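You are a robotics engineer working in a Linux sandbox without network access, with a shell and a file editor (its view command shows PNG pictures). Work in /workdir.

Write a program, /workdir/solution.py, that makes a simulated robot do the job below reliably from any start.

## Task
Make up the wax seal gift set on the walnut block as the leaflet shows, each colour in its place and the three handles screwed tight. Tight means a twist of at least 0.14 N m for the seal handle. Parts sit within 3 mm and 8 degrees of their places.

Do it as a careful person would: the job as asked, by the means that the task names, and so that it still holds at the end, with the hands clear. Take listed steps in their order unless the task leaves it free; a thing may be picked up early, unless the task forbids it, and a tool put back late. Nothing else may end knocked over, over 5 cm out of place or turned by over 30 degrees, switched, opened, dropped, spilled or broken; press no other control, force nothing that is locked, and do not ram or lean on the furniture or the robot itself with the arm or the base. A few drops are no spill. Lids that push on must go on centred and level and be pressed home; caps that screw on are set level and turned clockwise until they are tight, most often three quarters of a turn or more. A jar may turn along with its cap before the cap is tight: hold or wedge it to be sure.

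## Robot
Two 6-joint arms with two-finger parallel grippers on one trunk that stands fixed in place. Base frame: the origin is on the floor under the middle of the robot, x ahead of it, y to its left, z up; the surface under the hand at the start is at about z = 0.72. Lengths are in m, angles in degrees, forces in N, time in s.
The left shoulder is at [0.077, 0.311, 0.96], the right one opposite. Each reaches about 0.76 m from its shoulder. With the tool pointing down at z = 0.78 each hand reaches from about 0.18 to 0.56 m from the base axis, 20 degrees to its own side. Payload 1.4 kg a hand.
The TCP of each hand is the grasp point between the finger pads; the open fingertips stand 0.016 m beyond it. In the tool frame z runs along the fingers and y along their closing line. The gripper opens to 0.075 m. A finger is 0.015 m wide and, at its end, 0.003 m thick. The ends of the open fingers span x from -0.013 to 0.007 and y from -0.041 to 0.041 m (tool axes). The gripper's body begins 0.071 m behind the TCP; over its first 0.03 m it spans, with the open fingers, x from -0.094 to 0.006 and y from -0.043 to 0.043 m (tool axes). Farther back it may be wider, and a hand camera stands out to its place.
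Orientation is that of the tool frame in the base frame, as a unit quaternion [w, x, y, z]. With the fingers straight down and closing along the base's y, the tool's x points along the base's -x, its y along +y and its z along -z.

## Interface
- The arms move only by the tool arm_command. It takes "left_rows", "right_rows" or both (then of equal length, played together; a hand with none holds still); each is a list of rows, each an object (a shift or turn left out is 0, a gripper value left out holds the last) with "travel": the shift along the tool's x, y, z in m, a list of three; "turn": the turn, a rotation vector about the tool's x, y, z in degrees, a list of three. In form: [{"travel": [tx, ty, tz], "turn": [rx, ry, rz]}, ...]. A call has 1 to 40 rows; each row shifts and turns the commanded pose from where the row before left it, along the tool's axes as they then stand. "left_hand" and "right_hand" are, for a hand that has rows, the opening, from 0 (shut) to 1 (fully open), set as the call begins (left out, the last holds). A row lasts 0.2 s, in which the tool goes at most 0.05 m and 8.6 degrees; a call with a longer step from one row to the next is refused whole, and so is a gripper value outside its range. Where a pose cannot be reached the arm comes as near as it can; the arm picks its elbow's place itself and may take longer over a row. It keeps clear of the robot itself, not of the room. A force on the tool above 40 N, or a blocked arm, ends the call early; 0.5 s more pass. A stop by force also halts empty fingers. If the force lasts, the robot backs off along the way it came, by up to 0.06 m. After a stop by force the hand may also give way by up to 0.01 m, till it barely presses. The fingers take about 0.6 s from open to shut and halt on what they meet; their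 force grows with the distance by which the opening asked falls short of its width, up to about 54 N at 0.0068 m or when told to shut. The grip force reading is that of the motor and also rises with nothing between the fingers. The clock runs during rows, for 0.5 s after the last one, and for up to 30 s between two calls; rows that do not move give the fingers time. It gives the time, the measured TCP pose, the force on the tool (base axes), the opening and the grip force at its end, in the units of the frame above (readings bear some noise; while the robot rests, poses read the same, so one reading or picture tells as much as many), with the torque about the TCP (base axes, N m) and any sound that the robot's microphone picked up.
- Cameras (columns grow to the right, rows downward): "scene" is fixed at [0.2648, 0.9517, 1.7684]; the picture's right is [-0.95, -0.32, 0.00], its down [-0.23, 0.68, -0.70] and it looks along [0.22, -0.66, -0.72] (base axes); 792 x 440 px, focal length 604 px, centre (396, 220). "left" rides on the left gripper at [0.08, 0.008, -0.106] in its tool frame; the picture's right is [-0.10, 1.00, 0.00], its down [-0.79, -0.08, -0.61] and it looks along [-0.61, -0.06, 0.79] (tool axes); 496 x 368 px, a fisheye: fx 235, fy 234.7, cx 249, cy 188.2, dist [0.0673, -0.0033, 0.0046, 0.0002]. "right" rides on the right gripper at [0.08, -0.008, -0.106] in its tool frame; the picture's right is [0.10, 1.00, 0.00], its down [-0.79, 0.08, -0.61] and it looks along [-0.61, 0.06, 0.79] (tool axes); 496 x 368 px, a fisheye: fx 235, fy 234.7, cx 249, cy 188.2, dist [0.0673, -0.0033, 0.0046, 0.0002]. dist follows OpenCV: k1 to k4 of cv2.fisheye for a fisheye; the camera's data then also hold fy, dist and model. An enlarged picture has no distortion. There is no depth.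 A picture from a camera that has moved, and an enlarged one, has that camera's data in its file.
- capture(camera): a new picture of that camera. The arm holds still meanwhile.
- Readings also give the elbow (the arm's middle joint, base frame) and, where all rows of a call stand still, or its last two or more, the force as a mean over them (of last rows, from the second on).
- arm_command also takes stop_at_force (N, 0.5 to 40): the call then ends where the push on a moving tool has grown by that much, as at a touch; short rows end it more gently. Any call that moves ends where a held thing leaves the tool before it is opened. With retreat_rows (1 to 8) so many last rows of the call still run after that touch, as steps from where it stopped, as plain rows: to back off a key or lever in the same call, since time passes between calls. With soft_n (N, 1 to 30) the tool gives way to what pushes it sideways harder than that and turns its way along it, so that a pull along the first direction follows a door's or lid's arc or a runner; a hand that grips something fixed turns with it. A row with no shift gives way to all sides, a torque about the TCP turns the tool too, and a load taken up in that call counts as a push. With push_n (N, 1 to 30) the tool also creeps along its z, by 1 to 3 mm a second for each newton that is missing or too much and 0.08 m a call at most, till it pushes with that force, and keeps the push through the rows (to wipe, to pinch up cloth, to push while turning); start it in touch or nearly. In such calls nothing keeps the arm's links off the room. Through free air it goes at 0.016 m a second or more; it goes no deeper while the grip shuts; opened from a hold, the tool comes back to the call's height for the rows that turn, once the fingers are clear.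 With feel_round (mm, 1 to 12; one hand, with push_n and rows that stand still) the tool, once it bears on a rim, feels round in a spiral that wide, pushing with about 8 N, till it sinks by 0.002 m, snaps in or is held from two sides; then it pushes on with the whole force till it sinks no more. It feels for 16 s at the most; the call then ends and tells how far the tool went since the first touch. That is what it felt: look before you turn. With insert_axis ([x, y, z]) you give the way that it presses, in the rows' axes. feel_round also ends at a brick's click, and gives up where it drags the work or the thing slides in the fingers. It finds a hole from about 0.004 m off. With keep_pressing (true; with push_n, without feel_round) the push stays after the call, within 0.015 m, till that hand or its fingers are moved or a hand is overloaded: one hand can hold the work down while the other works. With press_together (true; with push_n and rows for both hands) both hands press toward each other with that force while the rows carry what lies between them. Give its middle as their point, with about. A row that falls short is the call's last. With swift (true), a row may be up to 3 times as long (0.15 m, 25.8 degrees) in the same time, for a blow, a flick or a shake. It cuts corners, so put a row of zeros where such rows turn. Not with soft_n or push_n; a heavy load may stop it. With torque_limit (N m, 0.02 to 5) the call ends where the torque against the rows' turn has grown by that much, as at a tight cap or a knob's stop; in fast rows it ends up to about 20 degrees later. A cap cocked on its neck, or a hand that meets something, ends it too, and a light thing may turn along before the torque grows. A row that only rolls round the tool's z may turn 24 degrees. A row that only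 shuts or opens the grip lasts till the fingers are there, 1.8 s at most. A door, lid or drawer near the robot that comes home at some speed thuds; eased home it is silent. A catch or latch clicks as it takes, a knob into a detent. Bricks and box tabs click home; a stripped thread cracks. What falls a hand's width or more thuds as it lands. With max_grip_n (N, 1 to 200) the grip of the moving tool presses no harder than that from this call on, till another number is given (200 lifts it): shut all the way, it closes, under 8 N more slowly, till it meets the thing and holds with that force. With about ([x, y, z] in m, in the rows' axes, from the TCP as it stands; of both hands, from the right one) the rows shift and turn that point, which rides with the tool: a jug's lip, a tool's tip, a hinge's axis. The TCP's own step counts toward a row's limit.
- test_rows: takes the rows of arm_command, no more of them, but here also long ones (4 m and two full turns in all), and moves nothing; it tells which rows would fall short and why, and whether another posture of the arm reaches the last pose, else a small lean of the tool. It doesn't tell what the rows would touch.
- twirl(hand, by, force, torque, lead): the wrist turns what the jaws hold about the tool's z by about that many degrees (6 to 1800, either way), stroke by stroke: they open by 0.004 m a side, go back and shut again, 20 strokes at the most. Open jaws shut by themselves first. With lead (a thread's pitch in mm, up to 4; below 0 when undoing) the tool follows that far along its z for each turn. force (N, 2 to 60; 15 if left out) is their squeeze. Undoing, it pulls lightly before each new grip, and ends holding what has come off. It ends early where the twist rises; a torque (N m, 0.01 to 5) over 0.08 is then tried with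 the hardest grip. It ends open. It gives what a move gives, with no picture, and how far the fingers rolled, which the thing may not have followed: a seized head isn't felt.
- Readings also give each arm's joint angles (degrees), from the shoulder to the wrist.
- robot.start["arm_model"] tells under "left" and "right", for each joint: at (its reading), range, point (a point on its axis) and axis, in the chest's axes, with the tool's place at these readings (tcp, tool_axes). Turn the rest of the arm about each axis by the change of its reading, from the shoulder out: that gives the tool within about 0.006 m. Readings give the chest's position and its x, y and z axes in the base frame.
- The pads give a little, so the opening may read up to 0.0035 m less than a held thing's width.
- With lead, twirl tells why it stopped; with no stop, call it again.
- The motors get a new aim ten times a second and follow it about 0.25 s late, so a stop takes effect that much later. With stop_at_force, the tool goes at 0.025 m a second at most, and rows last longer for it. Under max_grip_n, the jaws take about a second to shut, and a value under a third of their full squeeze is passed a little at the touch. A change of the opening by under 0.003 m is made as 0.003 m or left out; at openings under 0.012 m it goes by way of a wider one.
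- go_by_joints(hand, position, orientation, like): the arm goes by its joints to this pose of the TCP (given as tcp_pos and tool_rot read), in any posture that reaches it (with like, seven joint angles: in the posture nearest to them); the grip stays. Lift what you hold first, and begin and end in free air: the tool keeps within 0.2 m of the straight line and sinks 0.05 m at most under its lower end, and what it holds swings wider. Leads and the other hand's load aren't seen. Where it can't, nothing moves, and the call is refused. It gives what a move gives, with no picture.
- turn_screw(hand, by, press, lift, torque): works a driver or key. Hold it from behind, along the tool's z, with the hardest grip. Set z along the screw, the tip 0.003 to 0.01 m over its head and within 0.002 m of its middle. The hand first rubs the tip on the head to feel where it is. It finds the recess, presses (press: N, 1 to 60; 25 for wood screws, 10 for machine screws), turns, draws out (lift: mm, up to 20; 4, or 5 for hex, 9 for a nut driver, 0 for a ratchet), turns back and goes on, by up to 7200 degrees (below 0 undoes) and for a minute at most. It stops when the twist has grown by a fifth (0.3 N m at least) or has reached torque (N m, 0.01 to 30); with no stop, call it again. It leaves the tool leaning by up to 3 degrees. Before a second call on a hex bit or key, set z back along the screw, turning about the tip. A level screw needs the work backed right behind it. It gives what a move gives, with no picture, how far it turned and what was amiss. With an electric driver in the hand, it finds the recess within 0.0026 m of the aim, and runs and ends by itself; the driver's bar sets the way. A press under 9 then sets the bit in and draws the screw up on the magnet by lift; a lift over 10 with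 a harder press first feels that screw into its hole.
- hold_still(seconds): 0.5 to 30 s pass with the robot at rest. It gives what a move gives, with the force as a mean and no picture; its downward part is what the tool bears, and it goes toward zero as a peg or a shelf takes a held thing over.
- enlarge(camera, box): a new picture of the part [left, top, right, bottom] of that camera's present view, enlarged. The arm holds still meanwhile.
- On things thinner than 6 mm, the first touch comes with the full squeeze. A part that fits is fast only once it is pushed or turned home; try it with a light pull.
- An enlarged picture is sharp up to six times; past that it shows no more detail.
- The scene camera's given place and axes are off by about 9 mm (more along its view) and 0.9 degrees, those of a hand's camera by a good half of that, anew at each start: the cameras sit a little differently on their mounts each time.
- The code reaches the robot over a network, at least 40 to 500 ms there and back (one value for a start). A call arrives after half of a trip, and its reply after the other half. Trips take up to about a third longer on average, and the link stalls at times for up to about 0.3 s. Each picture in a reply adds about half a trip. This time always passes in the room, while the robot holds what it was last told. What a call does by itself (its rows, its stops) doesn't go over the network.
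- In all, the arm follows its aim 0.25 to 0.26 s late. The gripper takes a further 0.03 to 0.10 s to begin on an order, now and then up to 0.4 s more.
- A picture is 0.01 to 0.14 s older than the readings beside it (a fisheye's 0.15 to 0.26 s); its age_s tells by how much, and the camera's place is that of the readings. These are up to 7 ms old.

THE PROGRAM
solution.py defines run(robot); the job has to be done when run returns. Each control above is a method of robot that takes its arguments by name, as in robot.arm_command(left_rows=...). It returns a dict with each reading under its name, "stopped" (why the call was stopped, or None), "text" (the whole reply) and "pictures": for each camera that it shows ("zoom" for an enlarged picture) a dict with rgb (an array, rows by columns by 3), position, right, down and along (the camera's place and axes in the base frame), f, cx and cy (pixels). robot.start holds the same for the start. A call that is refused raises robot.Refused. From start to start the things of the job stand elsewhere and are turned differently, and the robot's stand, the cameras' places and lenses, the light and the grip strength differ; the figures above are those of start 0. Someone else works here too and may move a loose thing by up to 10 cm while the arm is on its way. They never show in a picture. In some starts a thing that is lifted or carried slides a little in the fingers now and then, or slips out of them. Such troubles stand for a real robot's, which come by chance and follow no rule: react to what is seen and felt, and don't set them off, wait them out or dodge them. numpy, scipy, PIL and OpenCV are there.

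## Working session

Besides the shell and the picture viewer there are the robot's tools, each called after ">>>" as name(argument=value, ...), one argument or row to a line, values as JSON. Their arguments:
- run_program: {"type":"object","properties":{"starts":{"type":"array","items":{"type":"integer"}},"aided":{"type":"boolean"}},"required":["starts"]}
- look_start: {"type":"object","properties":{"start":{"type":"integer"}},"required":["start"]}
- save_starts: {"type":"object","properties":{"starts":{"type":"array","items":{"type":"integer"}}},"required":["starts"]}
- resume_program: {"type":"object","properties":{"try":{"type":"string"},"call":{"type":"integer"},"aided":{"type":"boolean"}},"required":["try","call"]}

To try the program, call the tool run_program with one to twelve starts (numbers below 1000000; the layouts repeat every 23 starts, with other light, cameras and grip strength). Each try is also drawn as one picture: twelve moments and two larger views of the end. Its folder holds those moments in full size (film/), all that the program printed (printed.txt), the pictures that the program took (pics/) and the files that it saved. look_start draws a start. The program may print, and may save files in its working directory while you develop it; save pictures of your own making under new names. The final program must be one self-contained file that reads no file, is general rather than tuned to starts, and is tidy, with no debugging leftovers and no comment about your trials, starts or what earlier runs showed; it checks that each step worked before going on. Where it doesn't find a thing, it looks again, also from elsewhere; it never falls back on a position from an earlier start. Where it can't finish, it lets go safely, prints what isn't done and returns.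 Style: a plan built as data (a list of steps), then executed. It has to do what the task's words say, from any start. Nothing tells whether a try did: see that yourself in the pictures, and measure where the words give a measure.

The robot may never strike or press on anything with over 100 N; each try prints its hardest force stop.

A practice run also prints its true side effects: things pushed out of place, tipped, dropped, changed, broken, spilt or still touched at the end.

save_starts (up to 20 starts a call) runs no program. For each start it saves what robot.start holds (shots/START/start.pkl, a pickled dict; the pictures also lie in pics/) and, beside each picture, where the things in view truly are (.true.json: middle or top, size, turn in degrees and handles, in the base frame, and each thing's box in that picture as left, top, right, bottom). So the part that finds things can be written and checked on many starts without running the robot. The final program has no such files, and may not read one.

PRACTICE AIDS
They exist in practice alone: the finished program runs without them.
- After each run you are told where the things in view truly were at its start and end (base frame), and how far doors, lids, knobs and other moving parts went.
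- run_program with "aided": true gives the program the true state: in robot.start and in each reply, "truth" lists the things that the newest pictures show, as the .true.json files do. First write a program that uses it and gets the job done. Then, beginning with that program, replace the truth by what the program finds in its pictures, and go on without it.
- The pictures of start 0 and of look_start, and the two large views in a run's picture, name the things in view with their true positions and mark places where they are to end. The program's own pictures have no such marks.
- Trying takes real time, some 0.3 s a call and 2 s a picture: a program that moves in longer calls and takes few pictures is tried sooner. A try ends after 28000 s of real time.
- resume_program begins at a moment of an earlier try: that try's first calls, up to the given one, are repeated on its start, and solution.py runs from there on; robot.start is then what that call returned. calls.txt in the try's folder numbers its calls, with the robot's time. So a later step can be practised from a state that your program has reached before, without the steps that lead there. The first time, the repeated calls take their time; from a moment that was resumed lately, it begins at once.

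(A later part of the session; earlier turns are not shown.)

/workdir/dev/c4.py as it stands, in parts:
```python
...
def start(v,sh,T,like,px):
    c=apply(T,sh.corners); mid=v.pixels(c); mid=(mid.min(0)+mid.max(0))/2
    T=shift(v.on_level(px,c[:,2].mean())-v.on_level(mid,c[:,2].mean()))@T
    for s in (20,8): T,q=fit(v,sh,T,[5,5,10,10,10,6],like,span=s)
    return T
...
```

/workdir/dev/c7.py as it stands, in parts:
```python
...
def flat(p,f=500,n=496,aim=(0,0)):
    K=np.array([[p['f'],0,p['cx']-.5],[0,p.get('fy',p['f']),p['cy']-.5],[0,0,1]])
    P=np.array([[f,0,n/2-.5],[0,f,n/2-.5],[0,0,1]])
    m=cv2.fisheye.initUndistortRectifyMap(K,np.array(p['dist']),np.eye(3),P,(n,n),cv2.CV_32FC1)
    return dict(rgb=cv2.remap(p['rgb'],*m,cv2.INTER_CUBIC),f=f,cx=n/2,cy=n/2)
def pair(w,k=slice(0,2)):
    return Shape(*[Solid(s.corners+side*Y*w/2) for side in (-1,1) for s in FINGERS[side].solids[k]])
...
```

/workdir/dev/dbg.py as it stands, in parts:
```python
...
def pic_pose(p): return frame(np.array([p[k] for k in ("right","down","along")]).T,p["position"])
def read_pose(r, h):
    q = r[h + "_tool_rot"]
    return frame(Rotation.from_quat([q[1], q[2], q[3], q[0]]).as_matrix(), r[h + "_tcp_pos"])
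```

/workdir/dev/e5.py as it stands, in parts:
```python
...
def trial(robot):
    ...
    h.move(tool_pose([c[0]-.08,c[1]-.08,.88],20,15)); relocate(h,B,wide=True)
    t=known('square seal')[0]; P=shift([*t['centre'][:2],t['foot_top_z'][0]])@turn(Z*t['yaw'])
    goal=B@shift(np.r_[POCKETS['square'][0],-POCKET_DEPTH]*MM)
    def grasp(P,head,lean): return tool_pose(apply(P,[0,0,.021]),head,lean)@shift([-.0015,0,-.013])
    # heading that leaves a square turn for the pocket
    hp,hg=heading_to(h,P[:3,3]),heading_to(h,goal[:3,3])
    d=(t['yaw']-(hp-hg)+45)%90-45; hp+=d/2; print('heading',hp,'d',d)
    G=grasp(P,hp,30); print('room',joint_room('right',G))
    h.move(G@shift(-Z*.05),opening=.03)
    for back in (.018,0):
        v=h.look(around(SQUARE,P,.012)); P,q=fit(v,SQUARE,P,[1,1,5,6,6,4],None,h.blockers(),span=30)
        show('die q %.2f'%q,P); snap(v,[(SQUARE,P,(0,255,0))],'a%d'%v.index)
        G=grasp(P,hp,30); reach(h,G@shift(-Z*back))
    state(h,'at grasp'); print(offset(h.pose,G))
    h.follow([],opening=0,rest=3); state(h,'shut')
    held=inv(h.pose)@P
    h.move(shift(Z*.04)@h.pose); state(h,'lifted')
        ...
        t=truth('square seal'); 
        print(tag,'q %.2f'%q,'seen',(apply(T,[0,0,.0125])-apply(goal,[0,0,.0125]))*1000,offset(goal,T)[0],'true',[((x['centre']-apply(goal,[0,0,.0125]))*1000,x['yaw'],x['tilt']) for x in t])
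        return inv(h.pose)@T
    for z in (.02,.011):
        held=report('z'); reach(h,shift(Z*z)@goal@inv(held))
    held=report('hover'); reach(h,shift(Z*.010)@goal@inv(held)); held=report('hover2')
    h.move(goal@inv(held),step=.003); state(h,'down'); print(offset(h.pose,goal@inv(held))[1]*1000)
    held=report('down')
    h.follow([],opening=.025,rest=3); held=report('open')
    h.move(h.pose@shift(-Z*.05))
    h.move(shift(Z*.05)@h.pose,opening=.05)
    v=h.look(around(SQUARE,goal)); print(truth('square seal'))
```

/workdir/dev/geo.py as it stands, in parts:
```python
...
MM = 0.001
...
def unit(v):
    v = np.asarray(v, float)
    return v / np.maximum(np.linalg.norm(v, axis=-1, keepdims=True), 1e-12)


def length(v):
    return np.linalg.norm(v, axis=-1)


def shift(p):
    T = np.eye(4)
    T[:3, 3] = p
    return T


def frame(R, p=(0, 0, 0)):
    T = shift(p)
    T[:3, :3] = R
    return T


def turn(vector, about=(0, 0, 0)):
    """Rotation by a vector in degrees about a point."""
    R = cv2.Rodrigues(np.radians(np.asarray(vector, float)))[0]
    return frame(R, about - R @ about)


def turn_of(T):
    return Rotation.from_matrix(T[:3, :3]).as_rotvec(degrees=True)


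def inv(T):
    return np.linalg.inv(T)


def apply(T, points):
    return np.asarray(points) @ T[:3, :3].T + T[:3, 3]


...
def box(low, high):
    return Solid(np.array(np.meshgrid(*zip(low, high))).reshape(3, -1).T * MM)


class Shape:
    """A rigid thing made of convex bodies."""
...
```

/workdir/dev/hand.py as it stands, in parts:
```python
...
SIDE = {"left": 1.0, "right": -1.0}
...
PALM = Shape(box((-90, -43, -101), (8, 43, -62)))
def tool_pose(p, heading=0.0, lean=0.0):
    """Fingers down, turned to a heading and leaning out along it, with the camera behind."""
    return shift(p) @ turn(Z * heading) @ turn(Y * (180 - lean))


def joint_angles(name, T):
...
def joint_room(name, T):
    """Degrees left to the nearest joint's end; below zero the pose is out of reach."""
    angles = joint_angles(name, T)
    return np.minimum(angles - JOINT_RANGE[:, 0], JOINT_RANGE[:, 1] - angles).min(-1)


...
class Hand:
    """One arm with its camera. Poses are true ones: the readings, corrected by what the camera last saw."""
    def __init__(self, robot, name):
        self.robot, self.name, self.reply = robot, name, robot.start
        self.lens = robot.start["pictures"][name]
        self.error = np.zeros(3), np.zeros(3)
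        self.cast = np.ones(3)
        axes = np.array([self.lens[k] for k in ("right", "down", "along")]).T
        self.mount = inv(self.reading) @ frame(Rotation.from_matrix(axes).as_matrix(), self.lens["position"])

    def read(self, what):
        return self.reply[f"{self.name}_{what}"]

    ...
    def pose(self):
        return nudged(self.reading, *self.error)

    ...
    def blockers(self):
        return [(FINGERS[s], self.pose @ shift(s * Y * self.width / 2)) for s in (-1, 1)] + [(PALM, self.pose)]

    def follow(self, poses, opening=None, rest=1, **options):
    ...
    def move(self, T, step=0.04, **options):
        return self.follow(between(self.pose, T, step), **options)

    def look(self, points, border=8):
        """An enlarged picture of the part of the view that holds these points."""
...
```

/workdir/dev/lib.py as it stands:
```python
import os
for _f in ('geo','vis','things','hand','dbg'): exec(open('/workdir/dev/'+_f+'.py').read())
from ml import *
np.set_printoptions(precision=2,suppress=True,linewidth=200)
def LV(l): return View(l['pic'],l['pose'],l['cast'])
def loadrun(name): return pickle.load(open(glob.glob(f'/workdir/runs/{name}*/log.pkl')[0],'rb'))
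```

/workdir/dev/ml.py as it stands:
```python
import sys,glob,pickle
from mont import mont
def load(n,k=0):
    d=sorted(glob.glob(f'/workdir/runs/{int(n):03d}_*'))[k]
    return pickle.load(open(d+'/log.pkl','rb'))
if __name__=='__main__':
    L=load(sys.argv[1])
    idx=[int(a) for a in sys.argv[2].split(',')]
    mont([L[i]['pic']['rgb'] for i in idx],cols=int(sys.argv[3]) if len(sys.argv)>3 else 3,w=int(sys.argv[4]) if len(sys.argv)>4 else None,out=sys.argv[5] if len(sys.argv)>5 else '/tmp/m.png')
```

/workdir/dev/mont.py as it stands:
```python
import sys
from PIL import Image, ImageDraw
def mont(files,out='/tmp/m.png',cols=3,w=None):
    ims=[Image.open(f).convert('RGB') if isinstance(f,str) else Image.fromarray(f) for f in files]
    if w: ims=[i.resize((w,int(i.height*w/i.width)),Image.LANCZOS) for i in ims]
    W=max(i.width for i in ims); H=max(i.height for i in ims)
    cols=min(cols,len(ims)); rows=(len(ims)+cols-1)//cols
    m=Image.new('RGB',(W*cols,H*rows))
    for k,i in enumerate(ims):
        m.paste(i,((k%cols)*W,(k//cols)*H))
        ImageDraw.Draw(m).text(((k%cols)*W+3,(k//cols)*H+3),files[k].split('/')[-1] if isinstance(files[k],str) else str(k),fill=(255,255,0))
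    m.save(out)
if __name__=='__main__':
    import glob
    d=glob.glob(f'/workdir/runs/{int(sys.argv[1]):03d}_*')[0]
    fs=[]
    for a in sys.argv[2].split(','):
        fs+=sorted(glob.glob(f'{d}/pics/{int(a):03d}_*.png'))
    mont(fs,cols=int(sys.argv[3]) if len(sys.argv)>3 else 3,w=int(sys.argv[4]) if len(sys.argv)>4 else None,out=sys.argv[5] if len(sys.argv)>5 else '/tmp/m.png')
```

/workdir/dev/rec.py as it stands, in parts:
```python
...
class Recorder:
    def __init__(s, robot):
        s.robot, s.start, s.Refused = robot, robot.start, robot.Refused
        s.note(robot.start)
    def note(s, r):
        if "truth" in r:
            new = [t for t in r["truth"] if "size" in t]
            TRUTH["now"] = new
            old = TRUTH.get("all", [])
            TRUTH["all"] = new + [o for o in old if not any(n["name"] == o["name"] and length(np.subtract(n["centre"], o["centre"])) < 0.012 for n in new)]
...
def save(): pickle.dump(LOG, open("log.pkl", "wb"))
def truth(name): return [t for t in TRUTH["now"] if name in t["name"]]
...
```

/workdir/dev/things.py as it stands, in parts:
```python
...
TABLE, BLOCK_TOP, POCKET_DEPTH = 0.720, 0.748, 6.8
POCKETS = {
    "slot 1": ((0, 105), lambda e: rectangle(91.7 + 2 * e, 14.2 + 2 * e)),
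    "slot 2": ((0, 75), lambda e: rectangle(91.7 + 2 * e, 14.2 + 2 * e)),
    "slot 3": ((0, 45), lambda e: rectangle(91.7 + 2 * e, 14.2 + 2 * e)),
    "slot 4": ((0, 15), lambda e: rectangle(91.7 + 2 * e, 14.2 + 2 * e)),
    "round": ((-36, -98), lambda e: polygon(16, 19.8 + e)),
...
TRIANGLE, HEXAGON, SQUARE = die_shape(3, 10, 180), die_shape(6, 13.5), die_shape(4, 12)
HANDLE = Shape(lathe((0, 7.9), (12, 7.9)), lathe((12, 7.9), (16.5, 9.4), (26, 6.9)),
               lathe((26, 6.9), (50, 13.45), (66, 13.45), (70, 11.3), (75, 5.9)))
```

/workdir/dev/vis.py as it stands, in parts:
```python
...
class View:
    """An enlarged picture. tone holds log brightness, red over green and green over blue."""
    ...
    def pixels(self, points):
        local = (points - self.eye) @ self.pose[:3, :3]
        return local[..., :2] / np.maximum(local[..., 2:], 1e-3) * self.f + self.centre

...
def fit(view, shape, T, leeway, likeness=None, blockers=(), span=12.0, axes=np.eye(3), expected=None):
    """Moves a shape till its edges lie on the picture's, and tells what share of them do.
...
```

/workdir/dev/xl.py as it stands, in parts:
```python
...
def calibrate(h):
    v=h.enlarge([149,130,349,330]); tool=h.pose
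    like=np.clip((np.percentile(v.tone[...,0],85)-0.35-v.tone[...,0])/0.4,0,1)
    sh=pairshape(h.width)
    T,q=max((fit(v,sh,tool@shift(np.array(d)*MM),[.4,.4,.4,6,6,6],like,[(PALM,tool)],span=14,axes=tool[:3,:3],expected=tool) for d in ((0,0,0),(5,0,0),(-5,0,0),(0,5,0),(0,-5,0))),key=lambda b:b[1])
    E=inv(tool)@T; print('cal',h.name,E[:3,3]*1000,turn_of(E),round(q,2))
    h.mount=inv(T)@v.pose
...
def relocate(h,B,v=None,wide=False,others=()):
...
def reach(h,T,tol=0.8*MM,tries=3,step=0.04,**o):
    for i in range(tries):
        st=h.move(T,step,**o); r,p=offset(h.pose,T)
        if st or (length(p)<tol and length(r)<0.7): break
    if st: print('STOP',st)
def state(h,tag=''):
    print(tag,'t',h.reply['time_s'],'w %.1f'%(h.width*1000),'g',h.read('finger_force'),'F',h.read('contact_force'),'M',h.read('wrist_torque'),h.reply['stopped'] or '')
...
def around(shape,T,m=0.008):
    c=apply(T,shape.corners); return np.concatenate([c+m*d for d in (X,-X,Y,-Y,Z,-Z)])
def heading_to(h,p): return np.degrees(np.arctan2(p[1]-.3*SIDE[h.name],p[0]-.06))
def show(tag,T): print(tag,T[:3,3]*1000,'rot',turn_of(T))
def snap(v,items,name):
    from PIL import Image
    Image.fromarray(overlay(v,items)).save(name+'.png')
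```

View /tmp/m.png

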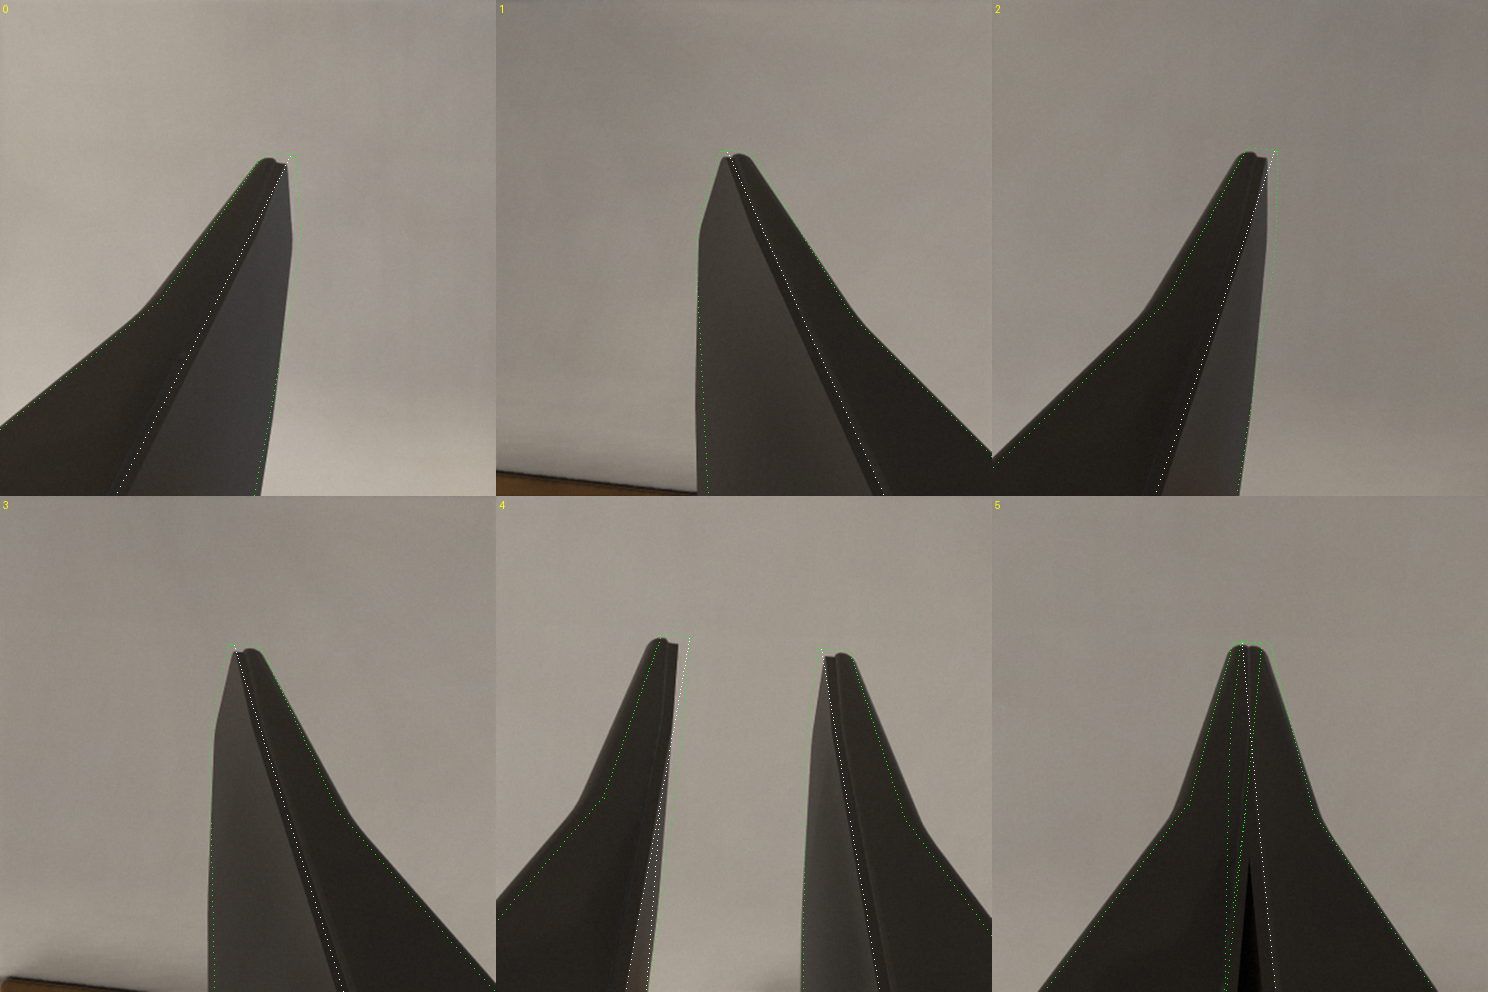

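```bash
cd /workdir/dev; cat > c10.py <<'E'
from lib import *
from scipy.optimize import least_squares
sets=[]
for nm in ('011_start0','011_start1'):
  L=loadrun(nm)
  for k in (0,7):
    S=[]
    for l in L[k+1:k+6]:
        v=LV(l); g=v.colour.mean(2); bg=np.percentile(g,70); fg=np.percentile(g[g<.6*bg],60)
        big=cv2.resize(g,None,fx=3,fy=3,interpolation=cv2.INTER_CUBIC)
        c=max(cv2.findContours((big<(bg+fg)/2+.1*(bg-fg)).astype(np.uint8),cv2.RETR_EXTERNAL,cv2.CHAIN_APPROX_NONE)[0],key=len) if l['width']>.02 else np.concatenate([c for c in cv2.findContours((big<(bg+fg)/2+.1*(bg-fg)).astype(np.uint8),cv2.RETR_EXTERNAL,cv2.CHAIN_APPROX_NONE)[0] if len(c)>500])
        p=(c[::12,0]+.5)/3-.5; p=p[(p[:,0]>5)&(p[:,0]<490)&(p[:,1]<430)&(p[:,1]>5)]
        S.append((v,l['tool'],l['width'],p))
    sets.append(S)
def sections(m): return [(16,m[0],m[1],m[2],m[3]),(14,m[4],6.5,m[2],m[5]),(m[6],m[7],6.5,m[8],m[9]),(-53,m[10],6.5,m[11],m[12])]
m0=np.array([-4.5,5,-.2,2,-7.3,2.6,-12,-26.5,1.3,6.1,-80,3.8,23.3])
def res(x):
    sec=sections(x[:13]); out=[]
    for k,S in enumerate(sets):
        d=x[13+6*k:19+6*k]
        for v,tool,w,p in S:
            T=tool@shift(d[:3]*MM)@turn(d[3:]); dist=[]
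            for s in (-1,1):
                C=[[(a,s*(y+w*500),z) for a in (a0,a1) for y in (c,e)] for z,a0,a1,c,e in sec]
                for part in (C[:3],C[2:]):
                    q=v.pixels(apply(T,np.concatenate(part)*MM)); eq=ConvexHull(q).equations
                    dist.append((p@eq[:,:2].T+eq[:,2]).max(1))
            out.append(np.min(dist,0))
        out.append(d[3:]/.4*3)
    out.append((x[:13]-m0)/2*3)
    return np.concatenate(out)
x=np.r_[m0,np.zeros(24)]
r=least_squares(res,x,loss='cauchy',f_scale=3,diff_step=None,x_scale=1,max_nfev=30)
r=least_squares(res,r.x,loss='cauchy',f_scale=1,max_nfev=30)
print(np.array(sections(r.x[:13]))); print(r.x[13:].reshape(4,6)); print(np.median(abs(r.fun)),np.percentile(abs(r.fun),90))
E
time python3 c10.py
```

```text
[[ 16.    -4.27   4.99   0.03   2.  ]
 [ 14.    -6.83   6.5    0.03   2.7 ]
 [-11.94 -29.37   6.5    0.     7.49]
 [-53.   -80.     6.5    3.8   24.98]]
[[-1.84 -0.01  1.52 -0.06  0.85  0.13]
 [-1.95 -0.08  1.36  0.3   0.85 -0.05]
 [-2.05 -0.13  2.63 -0.    0.74 -0.03]
 [-1.76 -0.08  1.24  0.39  0.73 -0.01]]
0.31607221689738607 1.451650282458051
real	0m7.577s
user	0m9.283s
sys	0m0.400s
```

```bash
cd /workdir/dev; sed -i 's/sections = \[.*/sections = [(16, -4.3, 5, 0, 2), (14, -6.8, 6.5, 0, 2.7), (-12, -29, 6.5, 0, 7.5), (-53, -80, 6.5, 3.8, 25)]/' hand.py; python3 c7.py | head -2
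sed -i 's/opening=.03)/opening=.016)/; s/tool_pose(apply(P,\[0,0,.021\]),head,lean)@shift(\[-.0015,0,-.013\])/tool_pose(apply(P,[0,0,.021]),head,lean)@shift([-.001,0,-.0135])/; s/opening=.025,rest=3/opening=.016,rest=3/' e5.py; ./mk.sh geo.py vis.py things.py hand.py rec.py dbg.py xl.py e5.py
```

```text
left 32 mean [ 1.58 -0.78 -3.66  0.09 -0.98 -0.11  0.47] sd [4.21 3.11 4.89 0.28 0.36 0.27 0.04] min q 0.3407263166738423
right 32 mean [ 0.03 -0.95 -2.18  0.01 -0.73 -0.02  0.48] sd [3.37 3.31 3.53 0.37 0.47 0.3  0.04] min q 0.3667032989175825
```

>>> run_program(
  starts=[0],
  aided=true,
)

```text
start 0: the program ran to its end; ended at 42 s after 40 calls; force stops 0; side effects: none; picture: runs/012_start0/film.png
truly, at the start (base frame, m): square seal die middle [0.613, -0.254, 0.741], turned 72.0 degrees; hexagonal seal die middle [0.413, -0.155, 0.741], turned 159.0 degrees; triangular seal die middle [0.627, -0.07, 0.741], turned -99.0 degrees; sealing wax stick middle [0.577, 0.241, 0.736], turned 92.0 degrees; sealing wax stick middle [0.608, 0.33, 0.736], turned 32.0 degrees; sealing wax stick middle [0.516, 0.423, 0.726], turned -143.0 degrees; sealing wax stick middle [0.456, 0.225, 0.736], turned -112.0 degrees; tea light middle [0.399, 0.154, 0.737], turned -70.0 degrees; seal handle middle [0.459, -0.295, 0.741], turned -10.0 degrees; seal handle middle [0.646, -0.311, 0.736], turned 4.0 degrees; seal handle middle [0.503, -0.213, 0.743], turned -177.0 degrees; walnut gift block middle [0.515, 0.025, 0.738], turned -90.0 degrees; seal set kit board middle [0.515, 0.025, 0.732], turned -90.0 degrees
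truly, at the end (base frame, m): square seal die middle [0.551, -0.015, 0.753], turned 90.0 degrees; hexagonal seal die middle [0.413, -0.155, 0.741], turned 159.0 degrees; triangular seal die middle [0.627, -0.07, 0.741], turned -99.0 degrees; sealing wax stick middle [0.577, 0.241, 0.736], turned 92.0 degrees; sealing wax stick middle [0.608, 0.33, 0.736], turned 32.0 degrees; sealing wax stick middle [0.516, 0.423, 0.726], turned -143.0 degrees; sealing wax stick middle [0.456, 0.225, 0.736], turned -112.0 degrees; tea light middle [0.399, 0.154, 0.737], turned -70.0 degrees; seal handle middle [0.459, -0.295, 0.741], turned -10.0 degrees; seal handle middle [0.646, -0.311, 0.736], turned 16.0 degrees; seal handle middle [0.497, -0.2, 0.741], turned 104.0 degrees; walnut gift block middle [0.515, 0.025, 0.738], turned -90.0 degrees; seal set kit board middle [0.515, 0.025, 0.732], turned -90.0 degrees; seal set leaflet middle [0.858, 0.26, 0.853], turned -92.0 degrees
cal right [-5.53 -0.27 -0.67] [ 0.24 -0.61  0.15] 0.57
  block q 0.76 change [ 0.95 -3.56  3.67] [-2.06  4.84  3.74] error [ 0.95 -3.56  3.67] [-2.06  4.84  3.74]
heading 8.444003230232507 d 7.3778723693704364
room 57.24938084501039
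die q 0.90 [ 614.33 -244.01  725.04] rot [ 1.82 -1.43 72.69]
die q 0.89 [ 614.72 -247.85  725.45] rot [ 1.78 -1.5  72.4 ]
at grasp t 14.8 w 16.2 g 0.8 F [-4.9, -0.4, 2.4] M [-0.01, -0.01, 0.01] 
(array([-0.48, -0.17,  0.06]), array([-0., -0., -0.]))
shut t 16.4 w 6.2 g 53.5 F [2.2, 1.0, 4.5] M [0.09, 0.05, -0.01] 
lifted t 17.7 w 6.2 g 54.6 F [2.0, -0.4, -2.2] M [0.07, -0.02, 0.0] 
in hand q 0.94 [array([-1.13,  0.68,  0.72]), array([-1.2 , -0.52, -0.49])]
room 51.01208062881349
  block q 0.64 change [-0.96 -0.09 -0.17] [-0.51 -1.49  2.02] error [-0.02 -3.61  3.53] [-2.57  3.35  5.76]
z q 0.91 seen [ 0.58 -0.84 49.09] [-1.38 -0.39  0.57] true [(array([ 0. , -1. , 49.3]), 90.0, 1)]
  block q 0.55 change [-0.18  0.03 -0.01] [-0.18 -0.33 -0.8 ] error [-0.2  -3.58  3.52] [-2.74  3.02  4.96]
z q 0.88 seen [-2.62 -1.75 15.06] [-0.26  0.29 -0.04] true [(array([-3. , -2. , 15.3]), 90.0, 0)]
  block q 0.54 change [ 0.08 -0.21 -0.08] [ 0.28 -0.05  1.35] error [-0.13 -3.79  3.44] [-2.46  2.97  6.31]
hover q 0.86 seen [ 0.65 -0.07 11.8 ] [ 0.13 -0.45  0.02] true [(array([ 0. ,  0. , 11.3]), 90.0, 0)]
  block q 0.56 change [ 0.01 -0.09  0.02] [-0.29 -0.02 -0.41] error [-0.13 -3.87  3.46] [-2.75  2.95  5.9 ]
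hover2 q 0.87 seen [0.32 0.18 9.81] [ 0.24 -0.21 -0.  ] true [(array([ 0. ,  0. , 10.3]), 90.0, 0)]
down t 34.9 w 6.2 g 53.3 F [-3.9, -1.9, 0.7] M [-0.02, -0.01, -0.02] 
[ 0.16 -0.28  0.61]
  block q 0.53 change [0.05 0.34 0.02] [ 0.61 -0.55  0.18] error [-0.07 -3.53  3.48] [-2.13  2.4   6.08]
down q 0.60 seen [ 0.1  -0.36 -0.24] [0.23 0.1  0.32] true [(array([0. , 0. , 0.3]), 90.0, 0)]
  block q 0.54 change [-0.04  0.04  0.  ] [ 0.23  0.27 -0.1 ] error [-0.11 -3.49  3.48] [-1.91  2.67  5.98]
open q 0.58 seen [ 0.43 -0.15 -0.38] [ 0.22 -0.1   0.24] true [(array([ 0. ,  0. , -0.7]), 90.0, 0)]
[{'name': 'square seal die', 'centre': [0.551, -0.015, 0.753], 'size': [0.024, 0.024, 0.025], 'yaw': 90.0, 'tilt': 0, 'foot_top_z': [0.741, 0.766]}]
```

```bash
cd /workdir/dev; cat > c11.py <<'E'
from c7 import *
ref=np.array([[1.55,2.04,5.52],[-3.69,-.26,-.18],[2.83,1.97,3.49],[1.04,-.3,3.85]])+[[-1.84,-0.01,1.52],[-1.95,-0.08,1.36],[-2.05,-0.13,2.63],[-1.76,-0.08,1.24]]
def tipfit(v,tool,w,rot=.3):
    like=np.clip((np.percentile(v.tone[...,0],85)-0.35-v.tone[...,0])/0.4,0,1)
    sh=pair(w); bl=[(box((-90,-80,-101),(30,80,-25)),tool)]
    return max((fit(v,sh,tool@shift(np.array(d)*MM),[rot,rot,rot,6,6,6],like,[(Shape(b),T) for b,T in bl],span=14,axes=tool[:3,:3],expected=tool) for d in ((0,0,0),(5,0,0),(-5,0,0),(0,5,0),(0,-5,0))),key=lambda b:b[1])
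i=0
for nm in ('011_start0','011_start1'):
  L=loadrun(nm)
  for k in (0,7):
    l=L[k]
    for rot in (.05,.4):
        T,q=tipfit(LV(l),l['tool'],l['width'],rot); E=inv(l['tool'])@T; print(E[:3,3]*1000-ref[i],turn_of(E),round(q,2),end=' | ')
    print(); i+=1
R=[]
for d in sorted(glob.glob('/workdir/shots/*')):
    s=pickle.load(open(d+'/start.pkl','rb'))
    for h in SIDE:
        p=s['pictures'][h]; v=View(flat(p),pic_pose(p)); tool=read_pose(s,h)
        T,q=tipfit(v,tool,0.075,.05); E=inv(tool)@T; R.append(np.r_[E[:3,3]*1000,q])
print(np.mean(R,0),np.median(R,0),np.std(R,0))
E
python3 c11.py
```

```text
[-0.11 -0.13 -0.39] [-0.    0.    0.01] 0.72 | [-0.1  -0.13 -0.3 ] [-0.11  0.02  0.17] 0.75 | 
[ 5.64  0.34 -1.18] [-0. -0.  0.] 0.0 | [ 5.64  0.34 -1.18] [-0. -0.  0.] 0.0 | 
[-0.12 -0.07 -0.27] [-0.    0.    0.01] 0.73 | [-0.11 -0.06 -0.29] [-0.09  0.02  0.13] 0.75 | 
[ 0.72  0.38 -5.09] [0. 0. 0.] 0.0 | [ 0.72  0.38 -5.09] [0. 0. 0.] 0.0 | 
[0.82 0.   0.33 0.16] [0. 0. 0. 0.] [2.39 2.01 2.53 0.24]
```

```bash
cd /workdir/dev; sed -i 's/(30,80,-25)/(8,80,-35)/' c11.py; python3 c11.py
```

```text
[ 0.06 -0.18 -1.16] [-0.   -0.01  0.01] 0.71 | [ 0.02 -0.07 -1.21] [ 0.11 -0.2   0.26] 0.72 | 
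[-0.09  0.03 -0.8 ] [ 0.03  0.   -0.02] 0.71 | [-0.07  0.03 -0.79] [ 0.21  0.03 -0.03] 0.73 | 
[-0.04 -0.13 -0.96] [-0.02 -0.    0.02] 0.67 | [-0.06 -0.04 -0.92] [-0.03 -0.15  0.19] 0.68 | 
[-0.03 -0.04 -0.72] [ 0.02 -0.01 -0.01] 0.71 | [-0.06 -0.02 -0.8 ] [ 0.14 -0.22  0.06] 0.72 | 
[ 0.7  -0.85 -1.96  0.52] [ 0.91 -0.94 -1.92  0.52] [3.91 3.24 4.43 0.07]
```

```bash
cd /workdir/dev; python3 - <<'E'
s=open('hand.py').read()
s=s.replace('''        self.robot, self.name, self.reply = robot, name, robot.start
        self.lens = robot.start["pictures"][name]''','''        self.robot, self.name, self.reply = robot, name, robot.capture(camera=name)
        self.lens = self.reply["pictures"][name]''')
open('hand.py','w').write(s)
s=open('xl.py').read()
s=s.replace("[(PALM,tool)],span=14","[(Shape(box((-90,-80,-101),(8,80,-35))),tool)],span=14").replace("[.4,.4,.4,6,6,6]","[.2,.2,.2,6,6,6]").replace("    E=inv(tool)@T; print('cal'","    T=T@shift(Z*.9*MM); E=inv(tool)@T; print('cal'")
s+='''
def fit_handle(h,P,wide=False,tag='',leeway=[4,4,.01,4,4,4],span=20,blockers=()):
    v=h.look(around(HANDLE,P,.012 if wide else .005)); c=apply(P,[0,0,.0375])
    starts=[turn(Z*k,c)@P for k in (range(0,360,20) if wide else [0])]
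    T,q=max((fit(v,HANDLE,S,leeway,None,h.blockers()+list(blockers),span=span,axes=S[:3,:3]) for S in starts),key=lambda b:b[1])
    snap(v,[(HANDLE,T,(0,255,0))],'a%d'%v.index); print(tag,'handle q %.2f'%q,'foot',T[:3,3]*1000,'axis',T[:3,2])
    return T
def tr(name,near):
    t=min(truth(name),key=lambda t:length(np.subtract(t['centre'],near)),default=None)
    return t and (t['centre'],t['yaw'],t['tilt'],t['foot_top_z'])
'''
open('xl.py','w').write(s)
E
cat > e7.py <<'E'

def run(robot):
    try: trial(Recorder(robot))
    finally: save()
def trial(robot):
    h=Hand(robot,"right"); h.follow([],opening=.075,rest=3); calibrate(h)
    B=shift([.515,.025,BLOCK_TOP]); h.error=np.array([0,-3.5,3.5]),np.array([-2,3,5])*MM
    h.move(tool_pose([.44,-.05,.88],20,15)); relocate(h,B,wide=True)
    die=B@shift(np.r_[POCKETS['square'][0],-POCKET_DEPTH]*MM)
    P=shift([.459,-.295,.741])@turn(Z*-100)@turn(Y*83)@shift(-Z*.0375)
    L=57
    def grasp(P):
        a=P[:3,2]; y=unit(np.cross(Z,a)); up=np.cross(a,y)
        z=-a*np.cos(np.radians(L))-up*np.sin(np.radians(L))
        return frame(np.array([np.cross(y,z),y,z]).T,apply(P,[0,0,.058]))@shift([.003,0,-.005])
    G=grasp(P); print('room',joint_room('right',G),joint_angles('right',G))
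    h.move(shift(Z*.09)@G,opening=.05); P=fit_handle(h,P,True); G=grasp(P)
    reach(h,shift(Z*.025)@G); P=fit_handle(h,P); G=grasp(P); reach(h,G)
    h.follow([],opening=0,rest=3,max_grip_n=30); state(h,'shut'); held=inv(h.pose)@P
    h.move(shift(Z*.10)@h.pose); T=fit_handle(h,h.pose@held); held=inv(h.pose)@T
    head=heading_to(h,die[:3,3])
    def carry(z,hd,die):
        T=shift(apply(die,[0,0,z])); H=T@inv(held)
        a=np.degrees(np.arctan2(H[1,2],H[0,2])); return turn(Z*(hd-a),T[:3,3])@H
    h.move(carry(.075,head+40,die))
    for z in (.04,.029,.029):
        relocate(h,B,others=[(HANDLE,h.pose@held),(SQUARE,die)])
        v=h.look(around(SQUARE,die)); die,q=fit(v,SQUARE,die,[1,1,1,1,1,1],None,h.blockers(),span=12); show('die q %.2f'%q,die); die=shift(die[:3,3])
        T=fit_handle(h,h.pose@held); held=inv(h.pose)@T; print(tr('handle',T[:3,3]))
        reach(h,carry(z,head+40,die))
    T=fit_handle(h,h.pose@held); print(tr('handle',T[:3,3]))
    for z in (.024,.021,.018):
        h.move(carry(z,head+40,die),step=.002); state(h,'z %.3f'%z); T=fit_handle(h,h.pose@held); print(tr('handle',T[:3,3]),tr('square seal',T[:3,3]))
E
./mk.sh geo.py vis.py things.py hand.py rec.py dbg.py xl.py e7.py; tail -3 ../runs/012_start0/calls.txt
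```

```text
38 40.1 s arm_command
39 41.5 s arm_command
40 41.7 s enlarge
```

>>> resume_program(
  try="012_start0",
  call=40,
  aided=true,
)

```text
start 0: the program crashed; ended at 42 s after 1 calls; force stops 0; side effects: none; picture: runs/013_start0/film.png
truly, at the start (base frame, m): square seal die middle [0.613, -0.254, 0.741], turned 72.0 degrees; hexagonal seal die middle [0.413, -0.155, 0.741], turned 159.0 degrees; triangular seal die middle [0.627, -0.07, 0.741], turned -99.0 degrees; sealing wax stick middle [0.577, 0.241, 0.736], turned 92.0 degrees; sealing wax stick middle [0.608, 0.33, 0.736], turned 32.0 degrees; sealing wax stick middle [0.516, 0.423, 0.726], turned -143.0 degrees; sealing wax stick middle [0.456, 0.225, 0.736], turned -112.0 degrees; tea light middle [0.399, 0.154, 0.737], turned -70.0 degrees; seal handle middle [0.459, -0.295, 0.741], turned -10.0 degrees; seal handle middle [0.646, -0.311, 0.736], turned 4.0 degrees; seal handle middle [0.503, -0.213, 0.743], turned -177.0 degrees; walnut gift block middle [0.515, 0.025, 0.738], turned -90.0 degrees; seal set kit board middle [0.515, 0.025, 0.732], turned -90.0 degrees
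truly, at the end (base frame, m): square seal die middle [0.551, -0.015, 0.753], turned 90.0 degrees; hexagonal seal die middle [0.413, -0.155, 0.741], turned 159.0 degrees; triangular seal die middle [0.627, -0.07, 0.741], turned -99.0 degrees; sealing wax stick middle [0.577, 0.241, 0.736], turned 92.0 degrees; sealing wax stick middle [0.608, 0.33, 0.736], turned 32.0 degrees; sealing wax stick middle [0.516, 0.423, 0.726], turned -143.0 degrees; sealing wax stick middle [0.456, 0.225, 0.736], turned -112.0 degrees; tea light middle [0.399, 0.154, 0.737], turned -70.0 degrees; seal handle middle [0.459, -0.295, 0.741], turned -10.0 degrees; seal handle middle [0.646, -0.311, 0.736], turned 16.0 degrees; seal handle middle [0.497, -0.2, 0.741], turned 104.0 degrees; walnut gift block middle [0.515, 0.025, 0.738], turned -90.0 degrees; seal set kit board middle [0.515, 0.025, 0.732], turned -90.0 degrees; seal set leaflet middle [0.858, 0.26, 0.853], turned -92.0 degrees
Traceback (most recent call last):
  File "solution.py", line 537, in run
    try: trial(Recorder(robot))
         ~~~~~^^^^^^^^^^^^^^^^^
  File "solution.py", line 540, in trial
    h=Hand(robot,"right"); h.follow([],opening=.075,rest=3); calibrate(h)
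  File "solution.py", line 390, in __init__
    self.mount = inv(self.reading) @ frame(Rotation.from_matrix(axes).as_matrix(), self.lens["position"])
                     ^^^^^^^^^^^^
  File "solution.py", line 397, in reading
    return frame(Rotation.from_quat(np.roll(self.read("tool_rot"), -1)).as_matrix(), self.read("tcp_pos"))
                                            ~~~~~~~~~^^^^^^^^^^^^
  File "solution.py", line 393, in read
    return self.reply[f"{self.name}_{what}"]
           ~~~~~~~~~~^^^^^^^^^^^^^^^^^^^^^^^
KeyError: 'right_tool_rot'
```

```bash
cd /workdir/dev; python3 - <<'E'
s=open('hand.py').read()
s=s.replace('''        self.robot, self.name, self.reply = robot, name, robot.capture(camera=name)
        self.lens = self.reply["pictures"][name]''','''        self.robot, self.name, self.reply = robot, name, robot.start
        self.lens = robot.start["pictures"][name]''')
open('hand.py','w').write(s)
s=open('rec.py').read()
s=s.replace('''        s.note(robot.start)
''','''        s.note(robot.start)
        if "left" not in s.start.get("pictures", {}):
            s.start = s.hold_still(seconds=.5)
            s.start["pictures"] = {n: s.capture(camera=n)["pictures"][n] for n in SIDE}
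''')
open('rec.py','w').write(s)
E
./mk.sh geo.py vis.py things.py hand.py rec.py dbg.py xl.py e7.py
```

```text
(no output)
```

>>> resume_program(
  try="012_start0",
  call=40,
  aided=true,
)

```text
start 0: the program ran to its end; ended at 94 s after 45 calls; force stops 0; side effects: ss teal is still touched; picture: runs/014_start0/film.png
truly, at the start (base frame, m): square seal die middle [0.613, -0.254, 0.741], turned 72.0 degrees; hexagonal seal die middle [0.413, -0.155, 0.741], turned 159.0 degrees; triangular seal die middle [0.627, -0.07, 0.741], turned -99.0 degrees; sealing wax stick middle [0.577, 0.241, 0.736], turned 92.0 degrees; sealing wax stick middle [0.608, 0.33, 0.736], turned 32.0 degrees; sealing wax stick middle [0.516, 0.423, 0.726], turned -143.0 degrees; sealing wax stick middle [0.456, 0.225, 0.736], turned -112.0 degrees; tea light middle [0.399, 0.154, 0.737], turned -70.0 degrees; seal handle middle [0.459, -0.295, 0.741], turned -10.0 degrees; seal handle middle [0.646, -0.311, 0.736], turned 4.0 degrees; seal handle middle [0.503, -0.213, 0.743], turned -177.0 degrees; walnut gift block middle [0.515, 0.025, 0.738], turned -90.0 degrees; seal set kit board middle [0.515, 0.025, 0.732], turned -90.0 degrees
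truly, at the end (base frame, m): square seal die middle [0.552, -0.014, 0.754], turned 90.0 degrees; hexagonal seal die middle [0.413, -0.155, 0.741], turned 159.0 degrees; triangular seal die middle [0.627, -0.07, 0.741], turned -99.0 degrees; sealing wax stick middle [0.577, 0.241, 0.736], turned 92.0 degrees; sealing wax stick middle [0.608, 0.33, 0.736], turned 32.0 degrees; sealing wax stick middle [0.516, 0.423, 0.726], turned -143.0 degrees; sealing wax stick middle [0.456, 0.225, 0.736], turned -112.0 degrees; tea light middle [0.399, 0.154, 0.737], turned -70.0 degrees; seal handle middle [0.551, -0.015, 0.8], turned -172.0 degrees; seal handle middle [0.646, -0.31, 0.736], turned 59.0 degrees; seal handle middle [0.497, -0.2, 0.741], turned 104.0 degrees; walnut gift block middle [0.515, 0.025, 0.738], turned -90.0 degrees; seal set kit board middle [0.515, 0.025, 0.732], turned -90.0 degrees; seal set leaflet middle [0.858, 0.26, 0.853], turned -92.0 degrees; forme leaflet middle [0.921, -0.235, 0.853], turned 90.0 degrees
cal right [-5.91 -0.45  1.38] [ 0.04  0.04 -0.07] 0.69
  block q 0.72 change [0.78 0.72 0.32] [ 1.88  0.05 -4.63] error [ 0.81 -2.81  3.79] [-0.12  3.05  0.37]
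room 37.35936235527794 [-18.43  49.84  98.46  35.78  25.7   80.64]
 handle q 0.87 foot [ 468.03 -252.63  736.09] axis [-0.2  -0.98  0.06]
 handle q 0.84 foot [ 470.57 -255.5   736.92] axis [-0.2  -0.98  0.05]
shut t 64.3 w 25.8 g 27.1 F [1.5, 0.0, -0.5] M [0.01, 0.03, -0.02] 
 handle q 0.87 foot [ 471.02 -255.41  836.75] axis [-0.22 -0.97  0.06]
  block q 0.51 change [-0.07 -2.6  -1.08] [-2.62  4.55  1.45] error [ 0.63 -5.41  2.74] [-2.74  7.61  1.82]
die q 0.42 [547.67 -14.59 740.68] rot [ 0.45 -0.14  0.12]
 handle q 0.83 foot [546.7  -11.12 817.  ] axis [-0.04  0.02  1.  ]
([0.547, -0.016, 0.86], -173.0, 3, [0.822, 0.898])
  block q 0.66 change [-1.02 -0.23 -0.57] [ 2.04 -6.98  4.99] error [-0.43 -5.63  2.22] [-0.71  0.63  6.81]
die q 0.63 [551.38 -15.28 741.19] rot [ 0.22 -0.27  0.01]
 handle q 0.83 foot [548.78 -21.15 783.08] axis [-0.01  0.    1.  ]
([0.548, -0.021, 0.82], -172.0, 2, [0.782, 0.859])
  block q 0.63 change [-0.1   0.15  0.24] [0.26 0.8  0.35] error [-0.52 -5.47  2.46] [-0.45  1.43  7.17]
die q 0.61 [551.33 -15.07 740.85] rot [ 0.14 -0.12  0.15]
 handle q 0.84 foot [551.18 -14.43 769.13] axis [ 0. -0.  1.]
([0.551, -0.015, 0.807], -172.0, 2, [0.768, 0.845])
 handle q 0.85 foot [553.34 -13.96 770.96] axis [-0.01 -0.    1.  ]
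([0.553, -0.015, 0.808], -172.0, 2, [0.77, 0.846])
z 0.024 t 89.2 w 25.8 g 26.9 F [0.0, 0.3, -0.3] M [-0.02, 0.03, 0.04] 
 handle q 0.82 foot [550.75 -16.05 766.59] axis [-0. -0.  1.]
([0.55, -0.016, 0.804], -172.0, 2, [0.766, 0.842]) ([0.551, -0.015, 0.753], 90.0, 0, [0.741, 0.766])
z 0.021 t 91.3 w 25.8 g 26.9 F [-4.2, -0.5, 1.5] M [-0.09, 0.01, 0.0] 
 handle q 0.83 foot [551.76 -16.12 762.56] axis [0.   0.01 1.  ]
([0.551, -0.016, 0.8], -172.0, 1, [0.762, 0.838]) ([0.551, -0.015, 0.754], 90.0, 1, [0.741, 0.767])
z 0.018 t 93.3 w 25.8 g 26.9 F [0.4, -0.4, 4.4] M [-0.15, 0.17, -0.02] 
 handle q 0.84 foot [550.93 -14.49 761.35] axis [0.01 0.02 1.  ]
([0.551, -0.015, 0.8], -172.0, 0, [0.762, 0.837]) ([0.552, -0.014, 0.754], 90.0, 0, [0.741, 0.766])
```

```bash
cd /workdir/dev; cat > am.py <<'E'
import sys,glob
from mont import mont
d=sorted(glob.glob(f'/workdir/runs/{int(sys.argv[1]):03d}_*'))[int(sys.argv[5]) if len(sys.argv)>5 else 0]
f=sorted(glob.glob(d+'/a*.png'),key=lambda s:int(s.split('/a')[-1][:-4]))
print(len(f)); f=[f[int(i)] for i in sys.argv[2].split(',')]
mont(f,cols=int(sys.argv[3]) if len(sys.argv)>3 else 3,w=int(sys.argv[4]) if len(sys.argv)>4 else None)
E
python3 am.py 14 0,1,2,5,6,-1 3 400
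```

```text
10
```

View /tmp/m.png

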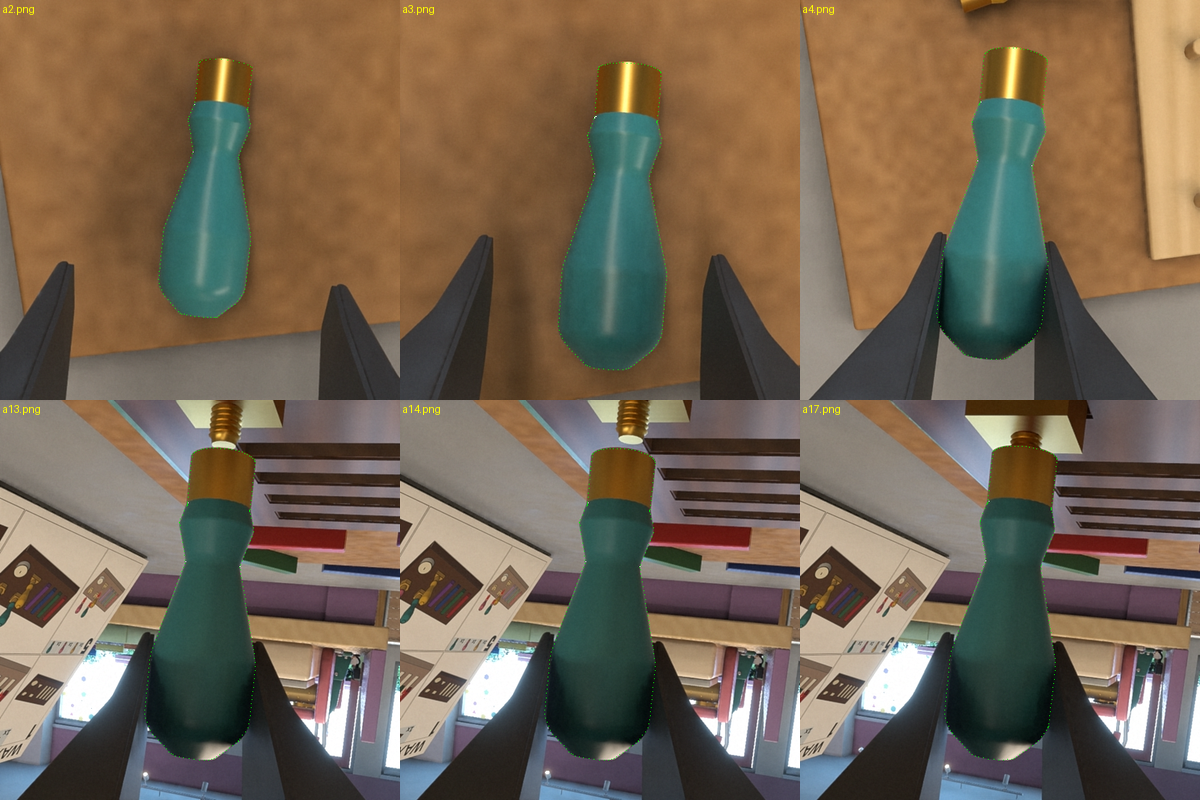

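```bash
cd /workdir/dev; cat > e8.py <<'E'

def run(robot):
    try: trial(Recorder(robot))
    finally: save()
def trial(robot):
    h=Hand(robot,"right"); h.mount=shift(-np.array([-5.91,-.45,1.38])*MM)@h.mount
    h.error=np.array([-0.52,-5.47,2.46]),np.array([-0.45,1.43,7.17])*MM
    B=shift([.515,.025,BLOCK_TOP]); die=B@shift(np.r_[POCKETS['square'][0],-POCKET_DEPTH]*MM); c=die[:3,3]
    P=shift([.551,-.0145,.7614])
    def see(tag):
        v=h.look(np.r_[around(HANDLE,P),around(SQUARE,die)]); snap(v,[(HANDLE,P,(0,255,0))],'a%d'%v.index)
        print(tag,'t %.0f'%h.reply['time_s'],'w %.1f'%(h.width*1000),'F',h.read('contact_force'),'M',h.read('wrist_torque'),h.reply['stopped'] or '',tr('handle',c)[:3],tr('square seal',c)[:3])
    G=h.pose
    for k in range(4): h.move(turn(-Z*20*(k+1),c)@G); see('turn')
    for s in range(5):
        h.follow([],opening=.042,rest=2); see('open')
        h.follow([turn(-Z*a,c)@G for a in np.arange(73,-1,-7.3)]); reach(h,G); see('back')
        h.follow([],opening=0,rest=3,max_grip_n=30); see('shut')
        h.follow([turn(-Z*a,c)@G for a in np.arange(5,81,5)],torque_limit=.4); see('turned')
E
./mk.sh geo.py vis.py things.py hand.py rec.py dbg.py xl.py e8.py; tail -1 ../runs/014_start0/calls.txt
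```

```text
85 93.5 s enlarge
```

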